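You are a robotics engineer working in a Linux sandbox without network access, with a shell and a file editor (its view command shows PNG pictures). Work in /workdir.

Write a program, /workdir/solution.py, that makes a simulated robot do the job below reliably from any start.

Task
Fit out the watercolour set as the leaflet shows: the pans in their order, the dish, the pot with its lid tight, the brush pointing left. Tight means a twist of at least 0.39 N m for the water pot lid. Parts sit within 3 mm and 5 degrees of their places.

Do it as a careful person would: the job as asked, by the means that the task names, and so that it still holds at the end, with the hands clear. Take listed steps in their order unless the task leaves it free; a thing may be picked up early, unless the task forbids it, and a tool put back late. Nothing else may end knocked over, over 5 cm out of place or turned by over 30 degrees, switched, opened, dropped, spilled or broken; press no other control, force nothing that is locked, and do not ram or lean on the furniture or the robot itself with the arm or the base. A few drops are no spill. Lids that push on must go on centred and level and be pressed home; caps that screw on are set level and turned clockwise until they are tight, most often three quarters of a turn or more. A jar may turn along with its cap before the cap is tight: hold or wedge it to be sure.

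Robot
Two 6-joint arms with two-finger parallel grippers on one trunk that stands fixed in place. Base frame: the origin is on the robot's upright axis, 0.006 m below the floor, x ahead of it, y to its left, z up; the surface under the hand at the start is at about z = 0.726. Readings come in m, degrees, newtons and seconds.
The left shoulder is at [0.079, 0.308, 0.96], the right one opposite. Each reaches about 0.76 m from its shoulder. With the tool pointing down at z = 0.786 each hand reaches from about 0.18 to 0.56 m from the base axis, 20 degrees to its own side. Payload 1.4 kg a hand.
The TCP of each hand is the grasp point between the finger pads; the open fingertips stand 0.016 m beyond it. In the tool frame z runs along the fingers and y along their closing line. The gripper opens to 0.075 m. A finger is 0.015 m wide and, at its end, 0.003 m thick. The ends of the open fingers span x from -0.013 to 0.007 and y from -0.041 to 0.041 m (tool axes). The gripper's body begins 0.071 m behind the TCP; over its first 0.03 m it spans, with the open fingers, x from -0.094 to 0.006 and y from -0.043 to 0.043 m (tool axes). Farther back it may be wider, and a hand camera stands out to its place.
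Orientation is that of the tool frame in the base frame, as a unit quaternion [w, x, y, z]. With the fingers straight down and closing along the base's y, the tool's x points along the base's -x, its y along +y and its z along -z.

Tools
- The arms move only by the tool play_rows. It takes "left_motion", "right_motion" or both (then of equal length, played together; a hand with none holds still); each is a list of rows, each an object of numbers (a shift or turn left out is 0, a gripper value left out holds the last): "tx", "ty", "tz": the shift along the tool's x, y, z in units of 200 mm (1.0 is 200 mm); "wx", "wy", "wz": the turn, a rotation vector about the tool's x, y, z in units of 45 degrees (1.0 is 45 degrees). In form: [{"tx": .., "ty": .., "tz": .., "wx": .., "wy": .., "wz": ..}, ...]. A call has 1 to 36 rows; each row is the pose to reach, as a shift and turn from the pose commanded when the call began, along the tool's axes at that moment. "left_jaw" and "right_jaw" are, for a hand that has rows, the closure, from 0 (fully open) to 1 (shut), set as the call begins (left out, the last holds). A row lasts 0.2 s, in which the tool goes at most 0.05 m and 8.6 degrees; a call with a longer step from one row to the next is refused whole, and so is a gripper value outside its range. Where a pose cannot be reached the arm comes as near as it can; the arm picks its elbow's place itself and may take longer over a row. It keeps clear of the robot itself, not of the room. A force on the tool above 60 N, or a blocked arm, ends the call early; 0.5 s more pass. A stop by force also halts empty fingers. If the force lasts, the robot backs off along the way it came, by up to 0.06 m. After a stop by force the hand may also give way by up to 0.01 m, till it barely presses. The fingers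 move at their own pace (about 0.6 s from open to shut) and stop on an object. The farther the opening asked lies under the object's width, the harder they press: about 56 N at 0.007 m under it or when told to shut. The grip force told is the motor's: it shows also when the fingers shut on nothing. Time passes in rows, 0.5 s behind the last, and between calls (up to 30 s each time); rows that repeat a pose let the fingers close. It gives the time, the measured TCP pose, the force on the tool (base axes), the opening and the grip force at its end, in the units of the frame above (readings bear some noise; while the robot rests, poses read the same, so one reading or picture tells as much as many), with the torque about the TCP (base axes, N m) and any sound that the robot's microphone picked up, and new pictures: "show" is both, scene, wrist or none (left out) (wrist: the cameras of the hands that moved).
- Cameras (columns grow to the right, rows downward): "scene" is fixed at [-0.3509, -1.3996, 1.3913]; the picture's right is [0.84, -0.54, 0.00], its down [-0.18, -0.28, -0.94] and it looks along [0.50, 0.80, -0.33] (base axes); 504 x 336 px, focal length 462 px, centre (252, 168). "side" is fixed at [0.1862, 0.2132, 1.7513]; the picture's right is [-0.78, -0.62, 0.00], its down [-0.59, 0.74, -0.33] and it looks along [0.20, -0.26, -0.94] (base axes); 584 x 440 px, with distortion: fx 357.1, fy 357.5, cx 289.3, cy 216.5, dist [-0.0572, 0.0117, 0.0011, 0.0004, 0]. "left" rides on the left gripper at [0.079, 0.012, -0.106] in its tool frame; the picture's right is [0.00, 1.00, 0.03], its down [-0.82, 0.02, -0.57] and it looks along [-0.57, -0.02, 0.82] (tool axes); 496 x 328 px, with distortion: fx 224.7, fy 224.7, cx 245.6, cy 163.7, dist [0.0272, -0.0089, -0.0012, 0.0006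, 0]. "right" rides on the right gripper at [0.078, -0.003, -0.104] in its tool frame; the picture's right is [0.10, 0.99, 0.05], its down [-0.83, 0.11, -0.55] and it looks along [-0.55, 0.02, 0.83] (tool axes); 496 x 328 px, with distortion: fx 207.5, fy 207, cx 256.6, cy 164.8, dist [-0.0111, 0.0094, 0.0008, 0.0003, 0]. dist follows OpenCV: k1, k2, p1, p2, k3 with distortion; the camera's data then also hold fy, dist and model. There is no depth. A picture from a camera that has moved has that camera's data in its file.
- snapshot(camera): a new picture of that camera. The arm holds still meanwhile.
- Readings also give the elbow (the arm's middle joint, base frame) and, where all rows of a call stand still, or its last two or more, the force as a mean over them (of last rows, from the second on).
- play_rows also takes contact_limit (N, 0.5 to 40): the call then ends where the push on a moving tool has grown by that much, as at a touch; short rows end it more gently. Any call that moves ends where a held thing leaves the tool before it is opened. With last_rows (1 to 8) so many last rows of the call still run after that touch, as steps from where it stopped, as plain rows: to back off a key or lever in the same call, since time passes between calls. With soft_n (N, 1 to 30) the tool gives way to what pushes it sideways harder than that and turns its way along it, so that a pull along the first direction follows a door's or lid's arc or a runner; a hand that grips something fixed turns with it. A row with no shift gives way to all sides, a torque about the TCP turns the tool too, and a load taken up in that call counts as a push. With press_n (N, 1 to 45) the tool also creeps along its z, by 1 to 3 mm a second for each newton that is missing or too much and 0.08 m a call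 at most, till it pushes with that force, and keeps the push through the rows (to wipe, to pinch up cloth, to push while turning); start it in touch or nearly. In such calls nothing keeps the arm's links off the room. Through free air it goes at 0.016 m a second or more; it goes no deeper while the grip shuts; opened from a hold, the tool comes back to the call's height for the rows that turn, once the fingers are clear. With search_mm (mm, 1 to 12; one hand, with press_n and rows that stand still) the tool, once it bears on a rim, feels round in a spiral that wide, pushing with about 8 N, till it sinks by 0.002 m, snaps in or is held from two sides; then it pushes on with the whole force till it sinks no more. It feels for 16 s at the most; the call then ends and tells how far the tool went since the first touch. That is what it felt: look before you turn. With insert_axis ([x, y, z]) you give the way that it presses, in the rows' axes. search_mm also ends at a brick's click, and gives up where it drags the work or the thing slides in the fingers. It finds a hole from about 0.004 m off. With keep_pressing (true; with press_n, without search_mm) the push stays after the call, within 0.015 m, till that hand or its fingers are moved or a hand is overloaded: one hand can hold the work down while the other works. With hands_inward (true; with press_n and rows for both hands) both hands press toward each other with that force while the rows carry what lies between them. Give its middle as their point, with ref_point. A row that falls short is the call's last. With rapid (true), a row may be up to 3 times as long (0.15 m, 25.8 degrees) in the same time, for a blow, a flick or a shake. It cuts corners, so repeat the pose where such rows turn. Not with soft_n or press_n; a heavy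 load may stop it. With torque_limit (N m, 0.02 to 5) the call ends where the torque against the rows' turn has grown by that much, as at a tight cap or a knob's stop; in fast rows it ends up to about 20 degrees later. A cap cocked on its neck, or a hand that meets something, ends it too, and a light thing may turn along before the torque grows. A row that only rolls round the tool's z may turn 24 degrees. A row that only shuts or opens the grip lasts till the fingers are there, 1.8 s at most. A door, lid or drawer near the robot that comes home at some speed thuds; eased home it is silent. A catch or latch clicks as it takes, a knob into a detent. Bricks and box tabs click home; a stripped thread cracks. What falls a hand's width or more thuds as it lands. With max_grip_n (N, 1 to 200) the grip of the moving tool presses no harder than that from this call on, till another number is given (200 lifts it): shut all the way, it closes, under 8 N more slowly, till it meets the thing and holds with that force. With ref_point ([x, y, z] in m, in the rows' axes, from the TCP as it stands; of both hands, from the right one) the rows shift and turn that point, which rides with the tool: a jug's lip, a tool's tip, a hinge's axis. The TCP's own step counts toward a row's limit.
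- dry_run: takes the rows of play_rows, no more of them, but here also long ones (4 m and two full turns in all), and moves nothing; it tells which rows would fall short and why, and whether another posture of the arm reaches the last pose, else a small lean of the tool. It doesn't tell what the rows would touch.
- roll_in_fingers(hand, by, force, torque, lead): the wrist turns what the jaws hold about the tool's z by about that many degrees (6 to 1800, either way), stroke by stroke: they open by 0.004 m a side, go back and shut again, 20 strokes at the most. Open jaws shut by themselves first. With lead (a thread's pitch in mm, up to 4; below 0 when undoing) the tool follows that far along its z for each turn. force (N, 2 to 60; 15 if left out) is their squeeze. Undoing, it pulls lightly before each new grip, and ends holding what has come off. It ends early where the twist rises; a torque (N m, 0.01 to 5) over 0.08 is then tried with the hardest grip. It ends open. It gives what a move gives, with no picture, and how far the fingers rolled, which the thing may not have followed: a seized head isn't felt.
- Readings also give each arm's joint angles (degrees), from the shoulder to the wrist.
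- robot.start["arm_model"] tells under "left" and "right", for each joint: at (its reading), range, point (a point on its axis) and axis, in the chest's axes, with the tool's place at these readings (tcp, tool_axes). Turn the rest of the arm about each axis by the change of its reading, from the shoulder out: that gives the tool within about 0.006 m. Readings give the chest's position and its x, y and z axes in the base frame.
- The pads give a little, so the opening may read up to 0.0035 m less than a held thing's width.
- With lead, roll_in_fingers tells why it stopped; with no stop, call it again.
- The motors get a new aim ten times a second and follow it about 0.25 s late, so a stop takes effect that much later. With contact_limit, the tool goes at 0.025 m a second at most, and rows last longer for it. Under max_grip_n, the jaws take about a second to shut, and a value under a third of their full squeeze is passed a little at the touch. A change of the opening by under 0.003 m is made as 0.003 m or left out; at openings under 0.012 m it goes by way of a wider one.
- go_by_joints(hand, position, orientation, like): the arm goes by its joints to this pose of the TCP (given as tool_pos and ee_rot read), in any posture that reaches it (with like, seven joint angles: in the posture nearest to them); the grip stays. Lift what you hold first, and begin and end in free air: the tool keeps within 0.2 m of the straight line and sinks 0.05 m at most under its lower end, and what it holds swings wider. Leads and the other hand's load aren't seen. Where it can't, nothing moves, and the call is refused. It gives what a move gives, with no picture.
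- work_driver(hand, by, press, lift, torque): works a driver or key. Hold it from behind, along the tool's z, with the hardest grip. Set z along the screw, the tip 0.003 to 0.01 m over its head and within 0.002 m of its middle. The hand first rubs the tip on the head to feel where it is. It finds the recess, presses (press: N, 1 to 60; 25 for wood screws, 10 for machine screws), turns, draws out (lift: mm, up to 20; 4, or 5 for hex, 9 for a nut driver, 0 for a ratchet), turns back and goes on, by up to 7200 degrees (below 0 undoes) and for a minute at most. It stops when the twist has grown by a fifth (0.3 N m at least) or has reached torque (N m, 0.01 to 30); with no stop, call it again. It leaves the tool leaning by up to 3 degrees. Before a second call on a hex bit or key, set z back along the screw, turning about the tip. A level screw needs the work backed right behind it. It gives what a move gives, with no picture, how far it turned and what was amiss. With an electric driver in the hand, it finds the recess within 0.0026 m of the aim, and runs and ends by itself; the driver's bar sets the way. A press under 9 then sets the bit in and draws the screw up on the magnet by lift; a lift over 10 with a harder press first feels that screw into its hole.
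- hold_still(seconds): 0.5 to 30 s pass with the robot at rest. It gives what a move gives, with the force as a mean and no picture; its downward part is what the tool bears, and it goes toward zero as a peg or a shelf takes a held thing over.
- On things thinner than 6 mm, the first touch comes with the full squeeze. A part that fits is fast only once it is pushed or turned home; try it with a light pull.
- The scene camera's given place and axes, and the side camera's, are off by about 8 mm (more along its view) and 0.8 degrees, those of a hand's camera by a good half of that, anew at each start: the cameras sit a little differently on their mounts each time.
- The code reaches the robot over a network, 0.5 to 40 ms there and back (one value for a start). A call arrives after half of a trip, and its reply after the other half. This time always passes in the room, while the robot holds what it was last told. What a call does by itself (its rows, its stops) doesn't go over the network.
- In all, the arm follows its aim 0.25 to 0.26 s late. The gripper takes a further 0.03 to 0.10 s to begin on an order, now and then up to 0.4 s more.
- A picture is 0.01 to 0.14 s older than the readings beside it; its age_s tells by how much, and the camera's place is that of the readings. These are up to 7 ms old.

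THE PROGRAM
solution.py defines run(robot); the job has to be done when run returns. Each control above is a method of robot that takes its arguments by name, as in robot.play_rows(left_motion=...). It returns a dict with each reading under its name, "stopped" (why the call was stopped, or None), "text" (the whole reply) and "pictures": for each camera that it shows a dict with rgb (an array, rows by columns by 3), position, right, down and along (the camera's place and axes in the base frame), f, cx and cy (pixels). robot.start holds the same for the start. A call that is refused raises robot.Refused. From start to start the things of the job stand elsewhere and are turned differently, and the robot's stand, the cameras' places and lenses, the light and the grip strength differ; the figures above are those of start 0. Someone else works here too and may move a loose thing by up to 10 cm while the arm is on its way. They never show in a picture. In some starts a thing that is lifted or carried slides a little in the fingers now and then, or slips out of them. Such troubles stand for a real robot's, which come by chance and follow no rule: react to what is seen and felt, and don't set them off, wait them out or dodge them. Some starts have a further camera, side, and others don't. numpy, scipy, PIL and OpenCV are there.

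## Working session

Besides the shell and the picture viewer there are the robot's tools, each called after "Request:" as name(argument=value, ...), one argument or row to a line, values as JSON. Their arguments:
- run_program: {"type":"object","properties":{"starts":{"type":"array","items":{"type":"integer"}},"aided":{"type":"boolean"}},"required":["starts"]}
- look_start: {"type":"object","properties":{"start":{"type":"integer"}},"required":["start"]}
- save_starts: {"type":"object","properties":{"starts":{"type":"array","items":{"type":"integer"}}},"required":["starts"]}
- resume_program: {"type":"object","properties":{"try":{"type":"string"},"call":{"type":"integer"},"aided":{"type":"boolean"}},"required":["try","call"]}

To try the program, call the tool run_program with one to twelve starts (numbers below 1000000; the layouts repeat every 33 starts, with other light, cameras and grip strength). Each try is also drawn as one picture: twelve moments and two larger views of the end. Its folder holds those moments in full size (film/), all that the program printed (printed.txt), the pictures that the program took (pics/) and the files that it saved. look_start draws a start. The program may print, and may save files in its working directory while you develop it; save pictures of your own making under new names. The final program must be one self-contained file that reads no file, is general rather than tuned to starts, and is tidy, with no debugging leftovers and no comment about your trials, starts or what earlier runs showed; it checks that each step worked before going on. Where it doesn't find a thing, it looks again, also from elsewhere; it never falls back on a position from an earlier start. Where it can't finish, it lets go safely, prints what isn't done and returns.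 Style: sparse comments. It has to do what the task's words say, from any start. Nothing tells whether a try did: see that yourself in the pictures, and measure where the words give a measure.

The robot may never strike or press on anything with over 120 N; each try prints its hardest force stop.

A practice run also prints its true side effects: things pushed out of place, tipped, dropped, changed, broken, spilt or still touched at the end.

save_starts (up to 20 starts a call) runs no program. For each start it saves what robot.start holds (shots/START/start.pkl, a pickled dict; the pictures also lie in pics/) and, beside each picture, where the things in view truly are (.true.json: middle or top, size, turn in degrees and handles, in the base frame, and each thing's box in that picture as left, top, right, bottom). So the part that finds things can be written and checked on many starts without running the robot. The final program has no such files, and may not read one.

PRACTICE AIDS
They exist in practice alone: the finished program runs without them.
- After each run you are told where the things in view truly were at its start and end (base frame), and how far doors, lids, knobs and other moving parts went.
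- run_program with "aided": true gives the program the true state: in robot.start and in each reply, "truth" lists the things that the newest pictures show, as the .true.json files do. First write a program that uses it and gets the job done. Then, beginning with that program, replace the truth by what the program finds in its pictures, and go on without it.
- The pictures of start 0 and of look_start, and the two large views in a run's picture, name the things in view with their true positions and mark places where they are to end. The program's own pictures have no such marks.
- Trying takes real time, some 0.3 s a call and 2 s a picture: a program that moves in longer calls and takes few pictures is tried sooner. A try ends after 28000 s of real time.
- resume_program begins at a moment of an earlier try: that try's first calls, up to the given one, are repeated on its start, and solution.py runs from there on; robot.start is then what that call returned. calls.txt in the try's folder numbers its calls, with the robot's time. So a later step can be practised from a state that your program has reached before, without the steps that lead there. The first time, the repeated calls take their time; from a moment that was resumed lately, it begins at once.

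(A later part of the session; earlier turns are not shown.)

```bash
cd /workdir/dev; cat src/10_geom.py src/60_hand.py
```

```text
import contextlib
import functools
import itertools
import re

import cv2
import numpy as np
from scipy.linalg import block_diag
from scipy.optimize import least_squares, linear_sum_assignment

MM = 1e-3
DEG = np.pi / 180
EX, EY, EZ = np.eye(3)


# ---------------------------------------------------------------- geometry

def unit(v):
    v = np.asarray(v, float)
    return v / np.maximum(np.linalg.norm(v, axis=-1, keepdims=True), 1e-12)


def norm(v):
    return np.linalg.norm(v, axis=-1)


def wrap(a, period=2 * np.pi):
    return (a + period / 2) % period - period / 2


def rot(v):
    return cv2.Rodrigues(np.asarray(v, float))[0]


def rotvec(R):
    return cv2.Rodrigues(np.ascontiguousarray(R[:3, :3]))[0].ravel()


def pose(R=None, p=(0, 0, 0)):
    T = np.eye(4)
    if R is not None:
        T[:3, :3] = R[:3, :3]
    T[:3, 3] = p
    return T


def spread(mm, degrees):
    return np.r_[np.ones(3) * mm * MM, np.ones(3) * degrees * DEG]


def squared(R):
    u, _, vt = np.linalg.svd(np.asarray(R, float)[:3, :3])
    return u @ vt


def shift(*p):
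    return pose(None, np.ravel(p))


def turn(v):
    return pose(rot(v))


def inv(T):
    return pose(T[:3, :3].T, -T[:3, :3].T @ T[:3, 3])


def apply(T, P):
    return np.asarray(P, float) @ T[:3, :3].T + T[:3, 3]


def nudge(T, d):
    """Shift by d[:3] and turn by d[3:] about the frame's own origin, in the parent's axes."""
    return pose(rot(d[3:6]) @ T[:3, :3], T[:3, 3] + d[:3])


def gap_between(A, B):
    """The nudge that takes A to B."""
    return np.r_[B[:3, 3] - A[:3, 3], rotvec(B[:3, :3] @ A[:3, :3].T)]


def heading(T):
    return np.arctan2(T[1, 0], T[0, 0])


def swing(a, b):
    """The shortest turn that takes direction a to direction b."""
    c = np.cross(a, b)
    return rot(unit(c) * np.arctan2(norm(c), np.dot(a, b)))


def levelled(T):
    return pose(swing(T[:3, 2], EZ) @ T[:3, :3], T[:3, 3])


def slope(T):
    return np.arccos(np.clip(T[2, 2], -1, 1))


def from_quaternion(q):
    q = unit(q)
    return rot(unit(q[1:]) * 2 * np.arctan2(norm(q[1:]), q[0]))


def to_quaternion(T):
    v = rotvec(T)
    return np.r_[np.cos(norm(v) / 2), unit(v) * np.sin(norm(v) / 2)]


class View:
    """One picture with its lens and its pose T in the base frame."""

    def __init__(self, pic):
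        self.rgb = np.ascontiguousarray(pic["rgb"][..., :3], np.uint8)
        self.h, self.w = self.rgb.shape[:2]
        self.f = np.array([pic["f"], pic.get("fy", pic["f"])], float)
        self.c = np.array([pic["cx"], pic["cy"]], float) - 0.5
        self.dist = np.array(pic.get("dist", np.zeros(5)), float)
        self.T = pose(squared(np.column_stack([pic["right"], pic["down"], pic["along"]])), pic["position"])
        self.free = np.ones((self.h, self.w), np.uint8)
        self.white = np.percentile(self.rgb[::3, ::3].mean(2), 98)

    @functools.lru_cache(2)
    def soft(self):
        return cv2.GaussianBlur(self.rgb.astype(np.float32), (0, 0), 0.6)

    @functools.lru_cache(2)
    def slopes(self):
        soft = cv2.GaussianBlur(self.soft(), (0, 0), 0.8)
        level = cv2.blur(soft.mean(2), (7, 7))[..., None] + 30
        return [cv2.Sobel(soft, cv2.CV_32F, *d) / 8 / level for d in ((1, 0), (0, 1))]

    def lens(self, C):
        z = np.maximum(C[..., 2], 1e-3)
        x, y = np.clip(C[..., 0] / z, -2.2, 2.2), np.clip(C[..., 1] / z, -2.2, 2.2)
        k1, k2, p1, p2, k3 = self.dist
        r = np.minimum(x * x + y * y, 2.6)
        g = 1 + r * (k1 + r * (k2 + r * k3))
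        return np.stack([x * g + 2 * p1 * x * y + p2 * (r + 2 * x * x),
                         y * g + 2 * p2 * x * y + p1 * (r + 2 * y * y)], -1) * self.f + self.c

    def project(self, P):
        return self.lens(apply(inv(self.T), P))

    def rays(self, uv):
        uv = np.asarray(uv, float)
        C = np.concatenate([(uv - self.c) / self.f, np.ones(uv.shape[:-1] + (1,))], -1)
        for _ in range(12):
            C[..., :2] += 0.8 * (uv - self.lens(C)) / self.f
        return C @ self.T[:3, :3].T

    def on_plane(self, uv, z):
        d = self.rays(uv)
        return self.T[:3, 3] + d * ((z - self.T[2, 3]) / np.minimum(d[..., 2:], -1e-3))

    def sees(self, uv, margin=2):
        u, v = np.rint(uv[..., 0]).astype(int), np.rint(uv[..., 1]).astype(int)
        inside = (u >= margin) & (u < self.w - margin) & (v >= margin) & (v < self.h - margin)
        return inside & (self.free[np.clip(v, 0, self.h - 1), np.clip(u, 0, self.w - 1)] > 0)

    def sample(self, uv, image=None):
        grid = np.asarray(uv, np.float32)
        image = self.soft() if image is None else image
        out = cv2.remap(image, grid if grid.ndim == 3 else grid[None], None, cv2.INTER_LINEAR,
                        borderMode=cv2.BORDER_REPLICATE)
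        return out if grid.ndim == 3 else out[0]

    def plan(self, T, xs, ys):
        """The picture laid onto the xy plane of frame T (rows along y), and where it is valid."""
        X, Y = np.meshgrid(xs, ys)
        uv = self.project(apply(T, np.stack([X, Y, 0 * X], -1)))
        return self.sample(uv), self.sees(uv)
# ---------------------------------------------------------------- hands

OPEN = 0.075
ROW_UNITS = np.repeat([0.2, 45 * DEG], 3)
# How far an arm's errors may go: trunk turn, joint zeros, sag, tool turn, base shift, stretch of the workspace.
ERROR_SPREAD = np.r_[np.r_[[1.8] * 3, 1.8, 1.2, 1.2, 3, 1.6, 1.6, 0.3, 0.5, 2, 1.5, [0.2] * 3] * DEG,
                     [4 * MM] * 3, [0.4 * MM] * 9]
# Friction makes each joint trail its command by its drag. After a run-up it is known to which side.
DRAG = np.array([0.03, 0.22, 0.13, 0.53, 0.43, 0.53]) * DEG
RUN_UP = np.array([-0.1, 1.05, 0.3, -1.35, -1.3, -1.45]) * DEG


class Trouble(Exception):
    """A step didn't work out."""


class Hand:
    """One arm. Poses are true poses: the readings corrected by the errors learnt from the pictures."""

    def __init__(self, robot, name):
        self.robot, self.name, self.reply = robot, name, robot.start
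        chest = pose(np.array(robot.start["chest axes"], float).T, robot.start["chest position"])
        self.chain = Chain(robot.start["arm_model"][name], chest)
        self.side = np.sign(self.chain.base[1])
        self.errors, self.lead = np.zeros(len(ERROR_SPREAD)), np.zeros(6)
        self.command, self.aim, self.sense = self.reading, self.reading, np.zeros(6)
        self.mount = self.told_mount = inv(self.reading) @ View(robot.start["pictures"][name]).T
        self.carried, self.white, self.partner = {}, 230.0, None
        self.trunk = [(shift(0, 0, self.chain.base[2] - 0.095), np.array([0.16, 0.44, 0.036]), False),
                      (shift(self.chain.base), np.array([0.068, 0.068, 0.13]), True)]
        self.home = self.polar(30, 0.25, 0.97, 0)

    @property
    def reading(self):
        return pose(from_quaternion(self.reply[self.name + "_ee_rot"]), self.reply[self.name + "_tool_pos"])

    @property
    def gap(self):
        return self.reply[self.name + "_finger_gap"]

    @property
    def T(self):
        return self.true(self.reading)

    def error_basis(self, read):
        q = self.chain.solve(read)[0]
        _, joints, axes = self.chain.walk(q)
        about = lambda axes, points: np.hstack([np.cross(axes, read[:3, 3] - points), axes]).T
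        J = about(axes, joints)
        lever = np.sum(np.cross(EZ, apply(read, [-0.02, 0, -0.1]) - joints) * axes, 1) / 0.1
        place = (read[:3, 3] - [0.4, 0.15 * self.side, 0.8]) / 0.1
        return np.hstack([about(np.eye(3), self.chain.base * EZ), J, (J * lever)[:, 1:5],
                          about(read[:3, :3].T, read[:3, 3]), np.eye(6, 3), np.kron(np.eye(6, 3), place)])

    def true(self, read):
        return nudge(read, self.error_basis(read) @ self.errors)

    def read(self, T):
        read = T
        for _ in range(3):
            read = nudge(T, -self.error_basis(read) @ self.errors)
        return read

    def spare(self, read, gap):
        """How much nearer to the trunk the hand may come."""
        return clearance(apply(read, self.body(gap)), self.trunk, 0.012)

    def room(self, T, gap=OPEN):
        """The room (radians) to the nearest limit, be it a joint's or the trunk."""
        rough = self.chain.solve(T)[1]
        if rough < -0.5:
            return rough
        read = self.read(T)
        spare = self.spare(read, gap)
        return min(self.chain.solve(read)[1], max(10 * spare, 2.5 * spare))

    def bearing(self, p):
        return np.arctan2(p[1] - self.chain.base[1], p[0] - self.chain.base[0])

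    def facing(self, p, pitch=0.0, roll=0.0):
        """The tool at p, pointing down, leaning outward by pitch and rolled about its own axis."""
        return pose(rot(EZ * self.bearing(p)) @ rot(-EY * pitch) @ rot(EZ * roll) @ DOWN, p)

    def polar(self, bearing, radius, z, pitch):
        """A pose by its bearing (degrees, outward of straight ahead) and distance from the arm's base."""
        x, y, _ = self.chain.base + radius * rot(EZ * bearing * DEG * self.side)[:, 0]
        return self.facing((x, y, z), pitch * DEG)

    def aimed(self, target, distance, roll=0, pitch=0):
        """A pose from which the camera sees the target clear of the fingers, or None."""
        back = shift(-self.mount[:3, 3] - distance * unit([-0.3, 0, 0.95]))
        for more in (*range(0, 50, 5), *range(-5, -50, -5)):
            T = self.facing(target, (pitch + more) * DEG, roll * DEG) @ back
            eye = (T @ self.mount)[:2, 3]
            clear = eye[0] > 0.16 and norm(eye - self.chain.base[:2]) > 0.13 and T[2, 3] > target[2] + 0.06
            if clear and self.room(T) > 5 * DEG:
                return T
        return None

    def raised(self, T, by):
        """T lifted, and drawn in as far as the reach demands."""
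        inward = -rot(EZ * self.bearing(T[:3, 3]))[:, 0]
        read = self.read(shift(EZ * by) @ T)
        reached = (back for back in np.arange(0, 0.3, 2 * MM) if self.chain.solve(shift(inward * back) @ read)[1] > DEG)
        return shift(EZ * by + inward * next(reached, 0)) @ T

    def play(self, reads, opening=None, **options):
        """Command these readings, one a row, swerving ahead of the trunk where need be."""
        gap, swerves = max(self.gap, opening or 0), [shift(x, 0, 0) for x in np.arange(0, 0.04, 2 * MM)]
        reads = [next((S @ read for S in swerves if self.spare(S @ read, gap) > 0), read) for read in reads]
        reads = [row for a, b in zip([self.command] + reads, reads) for row in self.between(a, b, 0.04, 8.3 * DEG)]
        if opening is not None:
            options[self.name + "_jaw"] = float(np.clip(1 - opening / OPEN, 0, 1))
        for first in range(0, len(reads), 36):
            steps = [np.round(gap_between(np.eye(4), inv(self.command) @ read) / ROW_UNITS, 3)
                     for read in reads[first:first + 36]]
            rows = [dict(zip(("tx", "ty", "tz", "wx", "wy", "wz"), step.tolist())) for step in steps]
            self.reply = self.robot.play_rows(**{self.name + "_motion": rows}, **options)
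            self.command = self.command @ nudge(np.eye(4), steps[-1] * ROW_UNITS)
            short = "out of reach" in self.reply["text"]
            astray = norm(gap_between(self.command, self.reading)[:3]) > (0.02 if short else 0.035)
            why = self.reply["stopped"] or astray and "it fell short"
            # A stop makes the robot forget what the idle hand was told, too.
            for hand in [self.partner] * bool(self.reply["stopped"]) + [self] * bool(why or short):
                hand.settle(self.reply)
            if why:
                raise Trouble("%s hand: %s" % (self.name, why))

    def settle(self, reply):
        """After a move that was cut short, make the commanded pose a known one again."""
        self.reply = reply
        self.command, like = self.reading, np.zeros(7)
        like[self.chain.used] = self.chain.solve(self.command)[0] / DEG
        with contextlib.suppress(self.robot.Refused):
            self.reply = self.robot.go_by_joints(hand=self.name, position=self.command[:3, 3].tolist(),
                                                 orientation=to_quaternion(self.command).tolist(), like=like.tolist())

    def between(self, A, B, pace, rate=7.5 * DEG):
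        d = gap_between(A, B)
        n = int(max(1, np.ceil(norm(d[:3]) / pace), np.ceil(norm(d[3:]) / rate)))
        return [nudge(A, d * (i + 1) / n) for i in range(n)]

    def arc(self, start, goal):
        """Rows from one reading to another by way of the joints, with the height changing evenly."""
        q0, q1 = self.chain.solve(start)[0], self.chain.solve(goal)[0]
        path = []
        for t in np.linspace(0, 1, 81)[1:-1]:
            A = self.chain.walk(q0 + (q1 - q0) * t)[0]
            level = shift(0, 0, start[2, 3] + (goal[2, 3] - start[2, 3]) * t - A[2, 3]) @ A
            path.append(level if self.chain.solve(level)[1] > 0 else A)
        path.append(goal)
        rows = [start]
        for here, ahead in zip(path, path[1:] + [None]):
            d = None if ahead is None else gap_between(rows[-1], ahead)
            if d is None or norm(d[:3]) > 0.03 or norm(d[3:]) > 7.5 * DEG:
                rows += self.between(rows[-1], here, 0.035)
        return rows

    def step(self, d, pace=0.006, **options):
        """Shift the command by d."""
        goal = self.chain.nearest(self.read(self.raised(shift(d) @ self.true(self.command), 0)))
        self.play(self.between(self.command, goal, pace) + [goal], **options)

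    def command_for(self, T, more=0):
        return self.chain.nearest(self.read(nudge(T, self.lead)), DRAG * self.sense + more)

    def move(self, T, **options):
        """Go exactly to a pose nearby, in free air."""
        self.aim, self.sense = T, np.sign(RUN_UP)
        above, goal = self.command_for(T, -RUN_UP), self.command_for(T)
        rows = self.between(self.command, above, 7 * MM, 3 * DEG) + [above] + self.between(above, goal, 2 * MM) + [goal]
        self.play(rows, **options)
        most = spread(2.5, 0.8)
        note('miss', gap_between(self.T, T) / U, 'lead', self.lead / U, 'trail', (self.chain.solve(self.command)[0] - self.chain.solve(self.reading)[0]) / DEG)
        self.lead = np.clip(self.lead + 0.35 * np.clip(gap_between(self.T, T), -most, most), -most, most)

    def creep(self, T, **options):
        """Go straight on from an exact move, slowly enough for a touch."""
        turning = self.chain.solve(self.read(T))[0] - self.chain.solve(self.read(self.aim))[0]
        self.sense = np.where(np.abs(turning) > 0.1 * DEG, np.sign(turning), self.sense)
        path, self.aim = self.between(self.aim, T, 0.9 * MM, 1.2 * DEG), T
        self.play([self.command_for(A) for A in path + [T]], **options)

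    def set_jaw(self, opening, rows=3, **options):
        self.play([self.command] * rows, opening, **options)

    def look(self):
        """A picture taken at rest."""
        for _ in range(3):
            view = View(self.robot.snapshot(camera=self.name)["pictures"][self.name])
            if norm(gap_between(view.T, self.reading @ self.told_mount)[:3]) < 0.4 * MM:
                break
            self.play([self.command] * 2)
        view.hand, view.reading, view.gap = self, self.reading, self.gap
        view.eye, view.grazing, view.found = None, [], {}
        return self.locate(view)

    @functools.lru_cache(64)
    def body(self, gap):
        """Points on fingers, gripper, wrist and camera, in the tool's frame."""
        points = []
        for z in (16, 13, 9, 4, -2, -9, -17, -26, -35, -44, -53, -64):
            thick = np.interp(-z, -FINGER_OUTER[:, 2], FINGER_OUTER[:, 1])
            back = np.interp(-z, -FINGER_INNER[1:, 2], FINGER_INNER[1:, 0])
            across = [side * (gap / 2 / MM + t) for side in (-1, 1) for t in (0, thick)]
            points += itertools.product(np.linspace(back, 6.5, 4), across, [z])
        points += itertools.product(np.linspace(-94, 8, 5), np.linspace(-48, 48, 5), (-66, -100))
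        points += itertools.product((-80, -8), (-38, 38), (-140, -195))
        camera = apply(self.told_mount, np.array(list(itertools.product((-20, -7, 7, 20), (-9, 9), (-18, 0)))) * MM)
        return np.vstack([np.array(points) * MM, camera])

    def locate(self, view):
        view.tool = self.true(view.reading)
        view.T = view.tool @ self.mount
        view.free[:] = 1
        blank_gripper(view, view.tool, view.gap + 6 * MM * bool(self.carried))
        return view

    def learn_mount(self, views):
        """Find how the camera sits from the fingers' outline, which stays sharp in the mean of the views."""
        view = View(dict(self.robot.start["pictures"][self.name], rgb=np.mean([v.rgb for v in views], 0)))
        view.T = self.mount
        model = finger_shape(np.mean([v.gap for v in views]))
        moves = np.array(list(itertools.product(np.arange(-12, 13) * MM, repeat=3)))
        T = shift(moves[sweep(view, model, np.eye(4), moves).argmax()])
        fit = fit_pose(view, lambda eye: model, T, np.r_[[4 * MM] * 3, [0.3 * DEG] * 3])
        if fit.support > 0.7:
            self.mount = inv(fit.T) @ self.mount
        self.white = np.median([v.white for v in views])


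def learn_errors(hands, views, holder, board, k):
    """Fit both arms' errors, the poses of holder and board and the set's scale to what the views saw of them."""
    views = [view for view in views if view.eye is not None or view.grazing]
    bases = [view.hand.error_basis(view.reading) * ERROR_SPREAD for view in views]
    units = np.r_[[MM] * 3, [DEG] * 3]
    level = 0.1 * DEG if slope(holder) < 1.3 * DEG and any(view.grazing for view in views) else 2 * DEG

    def unpack(x):
        return (nudge(holder, x[:6] * units), nudge(board, np.r_[x[6:9], 0, 0, x[9]] * units), MM * (1 + x[10] / 100),
                dict(zip(hands, x[11:].reshape(len(hands), -1))))

    def misfit(x):
        H, B, scale, errors = unpack(x)
        one_trunk = (errors[hands[0]] - errors[hands[1]])[:3] * 6
        out = [x[11:], one_trunk, [x[10] / 3], x[6:10] / 50, H[:2, 2] / level]
        for view, basis in zip(views, bases):
            tool = nudge(view.reading, basis @ errors[view.hand])
            if view.eye is not None:
                d = gap_between(tool, H @ pose(view.eye, view.eye[:3, 3] * scale) @ inv(view.hand.mount))
                d /= units * np.repeat([0.9, 0.2], 3) * max(1, norm(view.eye[:3, 3]) / 250) ** 2
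                out.append(d / (1 + d @ d / 25) ** 0.4)
            if view.grazing:
                rays, points, tangents = map(np.array, zip(*view.grazing))
                C = inv(B) @ tool @ view.hand.mount
                sight = points * scale - C[:3, 3]
                d = np.sum(unit(np.cross(rays @ C[:3, :3].T, tangents)) * unit(sight), 1) / 0.005
                out.append(d / (1 + d * d / 6) ** 0.4)
        return np.concatenate(out)

    x = np.concatenate([np.zeros(10), [(k / MM - 1) * 100]] + [hand.errors / ERROR_SPREAD for hand in hands])
    holder, board, k, errors = unpack(least_squares(misfit, x, max_nfev=15, ftol=1e-3).x)
    for hand in hands:
        hand.errors = errors[hand] * ERROR_SPREAD
    return holder, board, k
```

```bash
cd /workdir/dev; cat src/70_bench.py src/80_plan.py
```

```text
# ---------------------------------------------------------------- what lies where

# Outlooks: bearing, distance from the arm's base, height, pitch.
HIGH = ((20, 0.34, 0.96, 0), (-15, 0.32, 0.98, 0), (-45, 0.36, 0.96, 0), (-50, 0.24, 0.98, 0), (-25, 0.17, 0.93, -12),
        (15, 0.17, 0.93, -12))
LOW = ((-22, 0.21, 0.87, -8), (-22, 0.32, 0.87, 0), (-22, 0.43, 0.88, 0), (-12, 0.47, 0.9, 10), (14, 0.47, 0.9, 10),
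       (20, 0.41, 0.9, 0), (20, 0.32, 0.88, 0), (20, 0.21, 0.87, -8))
WIDE = ((-38, 0.33, 0.87, 0), (-36, 0.46, 0.88, 10), (-22, 0.55, 0.88, 22), (0, 0.55, 0.88, 22), (16, 0.55, 0.88, 22),
        (32, 0.44, 0.88, 5), (40, 0.3, 0.87, 0), (0, 0.4, 0.86, 0), (0, 0.28, 0.86, -5))


class Bench:
    def __init__(self, robot):
        self.hands = [Hand(robot, name) for name in ("left", "right")]
        self.hands[1].partner, self.hands[0].partner = self.hands
        self.pans = [Pan(paint) for paint in PAINTS]
        self.pan_samples = self.pans[:1] + self.pans[3:5] + [PalePan("yellow")]
        self.dish, self.pot, self.lid, self.brush = Dish("dish"), Pot("pot"), Lid("lid"), Brush("brush")
        self.jar, self.snug, self.tight, self.on_rests = Jar("closed pot"), False, False, True
        self.parts = self.pans + [self.dish, self.pot, self.lid, self.brush]
        for pan in self.pans:
            UpturnedPan(FallenPan(pan, (PAN_Z / 2, PAN_Y, PAN_X)), (PAN_X, PAN_Y, PAN_Z / 2), (50, -36))
            FallenPan(pan, (PAN_Z / 2, PAN_X, PAN_Y), yaw=np.pi / 2)
        for part, profile in ((self.pot, WHOLE_POT), (self.jar, WHOLE_JAR)):
            UpturnedPot(FallenPot(part, profile), (POT_R, POT_R, part.height / 2), (50, -36))
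        self.holder, self.holder_at_first, self.board, self.k = None, None, None, MM

    @property
    def table(self):
        return self.board[2, 3] - BOARD_Z * self.k

    @property
    def sheet(self):
        """The plane in which the leaflet leans, behind the board."""
        return self.board @ shift(BOARD_X * self.k + 0.025, 0, 0) @ pose(rot(EY * 20 * DEG) @ np.array([-EY, EZ, -EX]).T)

    def inside(self, slab, half, p):
        """How far inside the outline of the board or the holder a point lies."""
        return np.min(np.array(half) * self.k - np.abs(apply(inv(slab), p)[..., :2]), -1)

    def on_board(self, p):
        return self.inside(self.board, (BOARD_X, BOARD_Y), p)

    def on_holder(self, p):
        return self.inside(self.holder, (HOLDER_X, HOLDER_Y), p)

    def ground(self, p):
        if self.on_holder(p) > 0:
            return self.holder[2, 3]
        return self.board[2, 3] if self.on_board(p) > 0 else self.table

    def level(self, part, p):
        """The height of the part's frame when it lies at p. The brush starts out on two rests."""
        raised = part is self.brush and self.on_rests and (part.T is None or norm(p[:2] - part.T[:2, 3]) < 0.025)
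        return self.ground(p) + (REST_Z if raised else part.height) * self.k

    def boxes(self, *without):
        """All that a hand must keep clear of."""
        k, without = self.k, [part.upright for part in without]
        slab = lambda T, *half: (T @ shift(0, 0, -half[2] * k), np.array(half) * k, False)
        fixed = [slab(shift(0, 0, self.table), 2000, 2000, 100), slab(self.board, BOARD_X, BOARD_Y, 20),
                 slab(self.holder, HOLDER_X, HOLDER_Y, 20), slab(self.sheet @ shift(0.07, 0.1, 0.01), 260, 190, 50),
                 slab(self.board @ shift(0.07, -BOARD_Y * k - 0.14, 0.08), 100, 80, 50), *self.hands[0].trunk, self.hands[1].trunk[1]]
        fixed += [slab(self.holder @ shift(np.array([x, CRADLE_Y, CRADLE_Z]) * k), 5, 10, 7) for x in CRADLE_XS]
        return fixed + [part.as_it_lies.box(part.T, k) for part in self.parts if part.T is not None and part not in without]

    def travel(self, hand, goal, opening=None, alone=True):
        """Up, across and down, no higher than what lies between demands."""
        if alone:
            self.park(hand.partner)
        start, ends = hand.command, (hand.true(hand.command), goal)
        if self.board is None:
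            heights, boxes = [max(T[2, 3] for T in ends)], []
        else:
            heights, boxes = min(T[2, 3] for T in ends) + np.arange(0, 0.2, 0.015), self.boxes(*hand.carried)
        load = [apply(turn(EY * a * DEG) @ T, part.points(self.k)) for part, T in hand.carried.items() for a in part.swings]
        points = np.vstack([hand.body(opening or hand.gap)] + load)
        best = -np.inf, None
        for z in heights:
            arc = hand.arc(*[hand.read(hand.raised(T, max(z - T[2, 3], 0))) for T in ends])
            free = clearance(np.array([apply(hand.true(read), points) for read in arc]), boxes)
            free = min(free, *(hand.spare(read, opening or hand.gap) + 0.01 for read in arc))
            if free > best[0] + 2 * MM:
                best = free, arc
            if free > 0.015:
                break
        arc, end = best[1], hand.read(goal)
        rows = hand.between(start, arc[0], 0.015) + arc + arc[-1:] + hand.between(arc[-1], end, 0.015) + [end] * 2
        hand.play(rows, opening)

    def park(self, hand):
        if norm(gap_between(hand.T, hand.home)[:3]) > 0.04:
            self.travel(hand, hand.home, alone=False)

    def holding(self, part):
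        return next((hand for hand in self.hands if part in hand.carried), None)

    def tour(self, hand, poses):
        for T in poses:
            if T is not None:
                with contextlib.suppress(Trouble):
                    self.travel(hand, hand.raised(T, 0), None if hand.carried else OPEN)
                yield hand.look()

    def holder_edges(self, eye):
        """The edges of the holder and of what sits in it, evenly spread in the picture and without the hidden ones."""
        seated = [part for part in self.parts if part.home is not None]
        models = [holder_shape(eye, self.k)]
        for i, part in enumerate(seated):
            at = part.seat(self.k)[:3, 3]
            if part in self.pans + [self.dish] and unit(eye - at)[2] > 0.33:
                top = part.outline(eye - at, self.k)
                top = top[top[:, 2] > -2 * MM][::2 if part is self.dish else 3]
            elif part is self.jar:
                top = lid_shape(eye - at, self.k, ANY)
            else:
                continue
            top[:, 12] = 30 + i
            models.append(scaled(top, 1, at))
        model = np.vstack(models)
        apart = norm(np.diff(unit(model[:, :3] - eye), axis=0, prepend=0))
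        model = model[np.diff(np.floor(np.cumsum(np.minimum(apart / 0.012, 1))), prepend=0) > 0]
        sight = model[:, None, :3] + unit(eye - model[:, None, :3]) * np.arange(0, 0.08, 4 * MM)[:, None]
        shown = np.ones(len(model), bool)
        for i, part in enumerate(seated):
            shown &= (distances(sight, part.box(part.home, self.k)).min(1) > 1.8 * MM) | (model[:, 12] == 30 + i)
        return model[shown]

    def fit_holder(self, view, search=8 * MM, turns=(0,), higher=0.0):
        return fit_pose(view, self.holder_edges, shift(0, 0, higher) @ self.holder, spread(8, 2), search, turns,
                        reaches=(8, 6) * bool(search) + (4, 3, 2, 1.5))

    def spot_holder(self, view):
        """The whole holder, near where it was or anywhere in the view; None if it isn't plainly there."""
        seats = [seat for seat in (8, 9) if self.parts[seat].T is None or self.on_holder(self.parts[seat].T[:3, 3]) < 0]
        if self.holder is None:
            return find_holder(view, 0.75, self.k, self.holder_edges, seats)
        fit = self.fit_holder(view, 12 * MM)
        return fit if whole_holder(fit, seats) else find_holder(view, self.holder[2, 3], self.k, self.holder_edges, seats)

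    def calibrate(self):
        """Find holder and board, and learn from many views of them where the hands truly are."""
        def keep(view, fit):
            if fit is not None:
                eye = inv(fit.T) @ view.T
                view.eye, self.holder = pose(eye, eye[:3, 3] / self.k), fit.T

        def learn(board):
            self.holder, board, self.k = learn_errors(self.hands, views, self.holder, board, self.k)
            for view in views:
                view.hand.locate(view)
            return board

        views = []
        for aside in (0, -14, 14):
            for hand in self.hands:
                seen = list(self.tour(hand, [hand.polar(bearing + aside, *rest) for bearing, *rest in HIGH]))
                hand.learn_mount(seen)
                for view in map(hand.locate, seen):
                    keep(view, self.spot_holder(view))
                views += seen
            if self.holder is not None:
                break
        else:
            raise Trouble("the holder wasn't found")
        learn(np.eye(4))
        for hand in self.hands[::-1]:
            aims = ((0.33, 0, 0), (0.27, -55, 0), (0.22, -30, 10), (0.2, 0, 0), (0.22, 40, 15), (0.26, 70, 0))
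            for view in self.tour(hand, (hand.aimed(self.holder[:3, 3], *aim) for aim in aims)):
                keep(view, self.spot_holder(view))
                views.append(view)
                learn(np.eye(4))
            for view in self.tour(hand, [hand.polar(*outlook) for outlook in LOW]):
                fit = self.fit_holder(view)
                keep(view, fit if whole_holder(fit) else None)
                views.append(view)
        learn(np.eye(4))
        board = find_board(views, self.holder[2, 3] - HOLDER_Z * self.k, self.k)
        if board is None:
            raise Trouble("the work board wasn't found")
        for _ in range(2):
            for view in views:
                view.grazing = board_rays(view, board, self.k)
            board = learn(board)
        self.board, self.holder_at_first = board, self.holder
        return views

    def read_leaflet(self, views):
        """Give each pan the pocket in which the leaflet shows its colour."""
        hand = self.hands[1]
        closer = (hand.aimed(apply(self.sheet, (x, 0.06, 0)), 0.27, 0, 30) for x in (0.2, 0.1, 0.28, 0, -0.1))
        readings = [paint_costs(tints) for view in views if (tints := read_panel(view, self.sheet)) is not None]
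        for view in self.tour(hand, closer) if len(readings) < 2 else ():
            if (tints := read_panel(view, self.sheet)) is not None:
                readings.append(paint_costs(tints))
        if not readings:
            print("The leaflet couldn't be read: the pans go in the order of the colour wheel.")
        pockets = linear_sum_assignment(sum(readings))[1] if readings else range(8)
        note('leaflet', len(readings), pockets)
        for pan, pocket in zip(self.pans, pockets):
            pan.rim = pocket_middle(pocket)

    def groups(self, views, samples, anywhere):
        """Sightings of parts like these, gathered by place: (weight, pose, tint), the best supported first."""
        def possible(view, p):
            return ((anywhere or self.on_holder(p) < 0.01) and norm(p[:2] - self.board[:2, 3]) < 0.62
                    and clearance(np.linspace(p, view.T[:3, 3], 20), leaflet) > -0.01)

        seen, leaflet = [], self.boxes()[3:4]
        levels = [self.table + 6 * MM] + [self.holder[2, 3] - 3 * MM] * anywhere
        for n, (view, part) in enumerate(itertools.product(views, samples)):
            if part not in view.found:
                view.found[part] = [fit for z in levels for fit in sightings(view, part, z, self.k, possible)]
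                if n % 20 == 19:
                    view.hand.play([view.hand.command])
            for fit in view.found[part]:
                p, behind = (view.on_plane(view.project(fit.T[:3, 3]), self.level(part, fit.T[:3, 3]) - z) for z in (0, 0.012))
                if possible(view, p) and abs(fit.T[2, 3] - p[2]) < 0.02:
                    weight = (fit.support * fit.least) ** 2 * min(1.5, (0.3 / norm(p - view.T[:3, 3])) ** 2)
                    seen.append((weight, pose(rot(EZ * heading(fit.T)), p), tint_of(view, fit.T, self.k), view.hand, behind))
        main = max(self.hands, key=lambda hand: sum(s[0] for s in seen if s[3] is hand))
        groups, out = [], []
        for s in sorted(seen, key=lambda s: -s[0]):
            group = next((g for g in groups if norm(g[0][1][:2, 3] - s[1][:2, 3]) < 0.024), None)
            groups.append([s]) if group is None else group.append(s)
        for group in sorted(groups, key=lambda g: -sum(s[0] for s in g)):
            # The shaded wall of a part can pass for another part in front of it.
            group = [s for s in group if all(norm(s[4][:2] - T[:2, 3]) > 0.014 for _, T, _ in out)]
            if group:
                weights = np.array([s[0] for s in group])
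                T = pose(group[0][1], np.average([s[1][:3, 3] for s in group], 0, weights ** 3))
                # Glare only ever adds white, so the deeper tints are the truer ones.
                plain = [s for s in group if s[3] is main and norm(s[1][:3, 3] - T[:3, 3]) < 0.01] or group
                tints = sorted((s[2] for s in plain), key=min)
                out.append((weights.sum(), T, np.median(tints[:len(tints) // 2 + 1], 0)))
        return out

    def assign(self, views, wanted, anywhere, last=False):
        """Set the poses of the wanted parts from the views. Returns those that weren't plainly found.

        As a last resort a faint sighting will do, or a stray pan of any colour."""
        found = []
        for kin, samples in [(self.pans, self.pan_samples)] + [([part], [part]) for part in self.parts[8:]]:
            if not set(kin) & set(wanted):
                continue
            groups = [g for g in self.groups(views, samples, anywhere) if g[0] > 0.8 and not (kin is self.pans and is_white(g[2]))]
            cost = np.full((len(kin), len(groups) + len(kin)), 0.8)
            for (i, part), (j, (weight, T, tint)) in itertools.product(enumerate(kin), enumerate(groups)):
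                unlike = (kin is self.pans) * paint_costs([tint])[i, 0]
                cost[i, j] = 0.6 / (1 + weight) + (0.6 * np.tanh(unlike / 0.6) if last else unlike)
                if part not in wanted and part.T is not None:
                    stayed = norm(part.T[:2, 3] - T[:2, 3]) < 0.018
                    cost[i, j] += -1 if stayed else 0.08 + (part.home is not None)
            for i, j in zip(*linear_sum_assignment(cost)):
                if j < len(groups) and kin[i] in wanted:
                    kin[i].T, kin[i].as_it_lies = groups[j][1], kin[i]
                    found += [kin[i]] * bool(last or groups[j][0] > 0.8 * len(samples))
                    note('assign', kin[i].name, cost[i, j], (groups[j][0], groups[j][1][:3, 3] * 1000, groups[j][2]))
        return [part for part in wanted if part not in found]

    def lies_fallen(self, views, part):
        """Whether the views show the part fallen over; if so, note how. The view most from its side tells which way round."""
        others = [other.T[:2, 3] for other in self.parts if other is not part and other.T is not None]
        seen = [(weight, T, fallen) for fallen in part.falls for weight, T, _ in self.groups(views, [fallen], True)
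                if all(norm(T[:2, 3] - p) > 0.012 for p in others)]
        weight, T, fallen = max(seen, key=lambda s: s[0], default=(0, None, None))
        note('fallen', part.name, weight, fallen and (fallen.height, T[:3, 3] * 1000, heading(T) / DEG))
        if weight < 1.5:
            return False
        ways = [fit.T[:3, 0] * unit(apply(inv(fit.T), view.T[:3, 3]))[0] ** 4
                for view in views for fit in view.found[fallen] if norm(fit.T[:2, 3] - T[:2, 3]) < 0.024]
        part.as_it_lies = fallen
        part.T = fallen.T = T @ turn(EZ * np.pi * (sum(way @ T[:3, 0] for way in ways) < 0))
        return True

    def nearest_hand(self, p):
        return min(self.hands, key=lambda hand: norm(p[:2] - hand.chain.base[:2]) - bool(hand.carried))

    def search(self, wanted, views=()):
        """Look for these parts: in the views at hand, around where they last were, then all over the table."""
        views, anew, rounds, anywhere = list(views), [], [], not views
        missing = self.assign(views, wanted, anywhere)
        for p in (np.r_[part.T[:2, 3], self.board[2, 3] + 0.02] for part in missing if part.T is not None):
            hand = self.nearest_hand(p)
            rounds.insert(0, (hand, [hand.aimed(p, 0.24, roll) for roll in (-60, -20, 20, 60)]))
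            rounds.append((hand, [hand.aimed(q, 0.2) for q in ring(p, 0.1, ANY, 6)[:, :3] if q[0] > 0.22]))
        hands = self.hands if set(missing) & set(self.pans) else self.hands[::-1]
        rounds += [(hand, [hand.polar(*outlook) for outlook in tour]) for tour in (WIDE, LOW) for hand in hands]
        for n, (hand, poses) in enumerate(rounds, 1):
            if missing:
                anew += self.tour(hand, poses)
                missing = [part for part in self.assign(views + anew, wanted, anywhere, n == len(rounds))
                           if not self.lies_fallen(anew, part)]
        for part in missing:
            part.failures += 2
        if missing:
            raise Trouble("not found: " + ", ".join(part.name for part in missing))
# ---------------------------------------------------------------- choosing grips

HAND_OVER = 1.5  # what it costs to put a part down on the way and take it anew


class Planner(Bench):
    def effort(self, hand, tool, opening, boxes, care):
        """How awkward it is to work with the tool in this pose; infinite if it can't be done."""
        room = hand.room(tool, opening)
        if room < -0.5 * DEG:
            return np.inf
        body = hand.body(opening)
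        boxes = [box for box in boxes if norm(box[0][:3, 3] - tool[:3, 3]) < norm(box[1]) + 0.24]
        free = clearance(apply(tool, body), boxes, 0.05 * norm((body - TIP) * [1, 0, 1]))
        if free < -5 * MM:
            return np.inf
        sight = np.arccos(unit(tool[:3, :3] @ (hand.mount[:3, 3] - TIP))[2])
        hidden = clearance(apply(tool, np.linspace(hand.mount[:3, 3], TIP, 12)[:-3]), boxes) < 5 * MM
        cramped = room < (2 + 3 * care) * DEG or free < -1.5 * MM
        return (max(1 - room / (14 * DEG), 0) ** 2 + 0.4 * max(1 - free / (1.5 * MM), 0) ** 2
                + (care * max(sight - 50 * DEG, 0) / (20 * DEG)) ** 2 + 3 * hidden + 6 * cramped)

    def easiest(self, hand, part, grip, T, care=0.5):
        """The least effort, and the tool pose for it, with which the hand holds the part at T."""
        boxes = self.boxes(part, *hand.carried)
        opening = grip.opening if care < 1 else grip.width + 4 * MM
        tools = [T @ S @ grip.T for S in part.turns()]
        return min(((self.effort(hand, tool, opening, boxes, care), tool) for tool in tools), key=lambda e: e[0])

    def target(self, part):
        """Where the part is let go over its seat."""
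        return self.holder @ part.seat(self.k, -part.sunk(self.k))

    def free_spots(self, part):
        """Poses in which the part stands level and clear of all else, each with its cost."""
        boxes = self.boxes(part)[2:]
        radius = norm(part.half) * self.k if part.period else part.half[0] * self.k
        for x, y in itertools.product(np.arange(-0.275, 0.1, 0.03), np.arange(-0.27, 0.34, 0.03)):
            p = apply(self.board, (x, y, 0))
            p[2] = self.ground(p) + part.height * self.k
            free = clearance(p - EZ * (part.height - 10) * self.k, boxes) - radius
            if abs(self.on_board(p)) > radius + 0.012 and free > 0.018 and p[0] > 0.25:
                yield shift(p), 0.3 * max(1 - free / 0.05, 0)

    def stopover(self, part, holds):
        """The cheapest spot to stand the part on that suits all these pairs of hand and grip."""
        def handy(spot):
            return spot[1] + sum(20 * (norm(spot[0][:2, 3] - hand.chain.base[:2]) - 0.36
                                       - 0.2 * np.sin(slope(grip.T))) ** 2 for hand, grip in holds)

        best = np.inf, None
        for n, (spot, cost) in enumerate(sorted(self.free_spots(part), key=handy)):
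            if n >= 8 and best[1] is not None:
                break
            for yaw in np.arange(0, part.period or 0.1, 22.5 * DEG):
                total, T = cost, spot @ turn(EZ * yaw)
                for hand, grip in holds:
                    total += self.easiest(hand, part, grip, T)[0] if total < best[0] else 0
                best = min(best, (total, T), key=lambda b: b[0])
        return best

    def ways_home(self, part):
        """All pairs of hand and grip, and what it costs to seat the part with each, or to turn a fallen one up."""
        holds = [(hand, grip) for hand in self.hands for grip in part.grips(self.k)]
        if part is not part.upright:
            return holds, np.array([norm(part.T[:3, 3] - hand.chain.base) if grip.neat else np.inf for hand, grip in holds])
        return holds, np.array([self.easiest(hand, part, grip, self.target(part), 1)[0] + grip.cost / 2
                                if grip.neat else np.inf for hand, grip in holds])

    def plan(self, part):
        """Hand, grip and tool pose for taking the part, and a spot to stand it on if it can't go straight home."""
        holds, put = self.ways_home(part)
        takes = [self.easiest(hand, part, grip, part.T) for hand, grip in holds]
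        take = np.array([takes[i][0] + grip.cost / 2 + 0.4 * part.failed_holds.count(i) for i, (_, grip) in enumerate(holds)])
        i = np.argmin(take + put)
        best = take[i] + put[i], i, None
        for i, j in itertools.product(np.argsort(take)[:3], np.argsort(put)[:3]):
            if take[i] + put[j] + HAND_OVER < best[0] - (0.6 if best[2] is not None else 0):
                cost, spot = self.stopover(part, [holds[i], holds[j]])
                best = min(best, (take[i] + put[j] + HAND_OVER + cost / 2, i, spot), key=lambda b: b[0])
        cost, i, spot = best
        if cost == np.inf:
            raise Trouble("no way to bring the %s to its place" % part.name)
        note('plan', part.name, cost, take[i], put[i], put.min(), holds[i][0].name, 'pitch', 180 - slope(holds[i][1].T) / DEG, 'width', holds[i][1].width * 1000, spot is not None and spot[:3, 3] * 1000)
        part.last_hold = i
        return *holds[i], takes[i][1], spot
```

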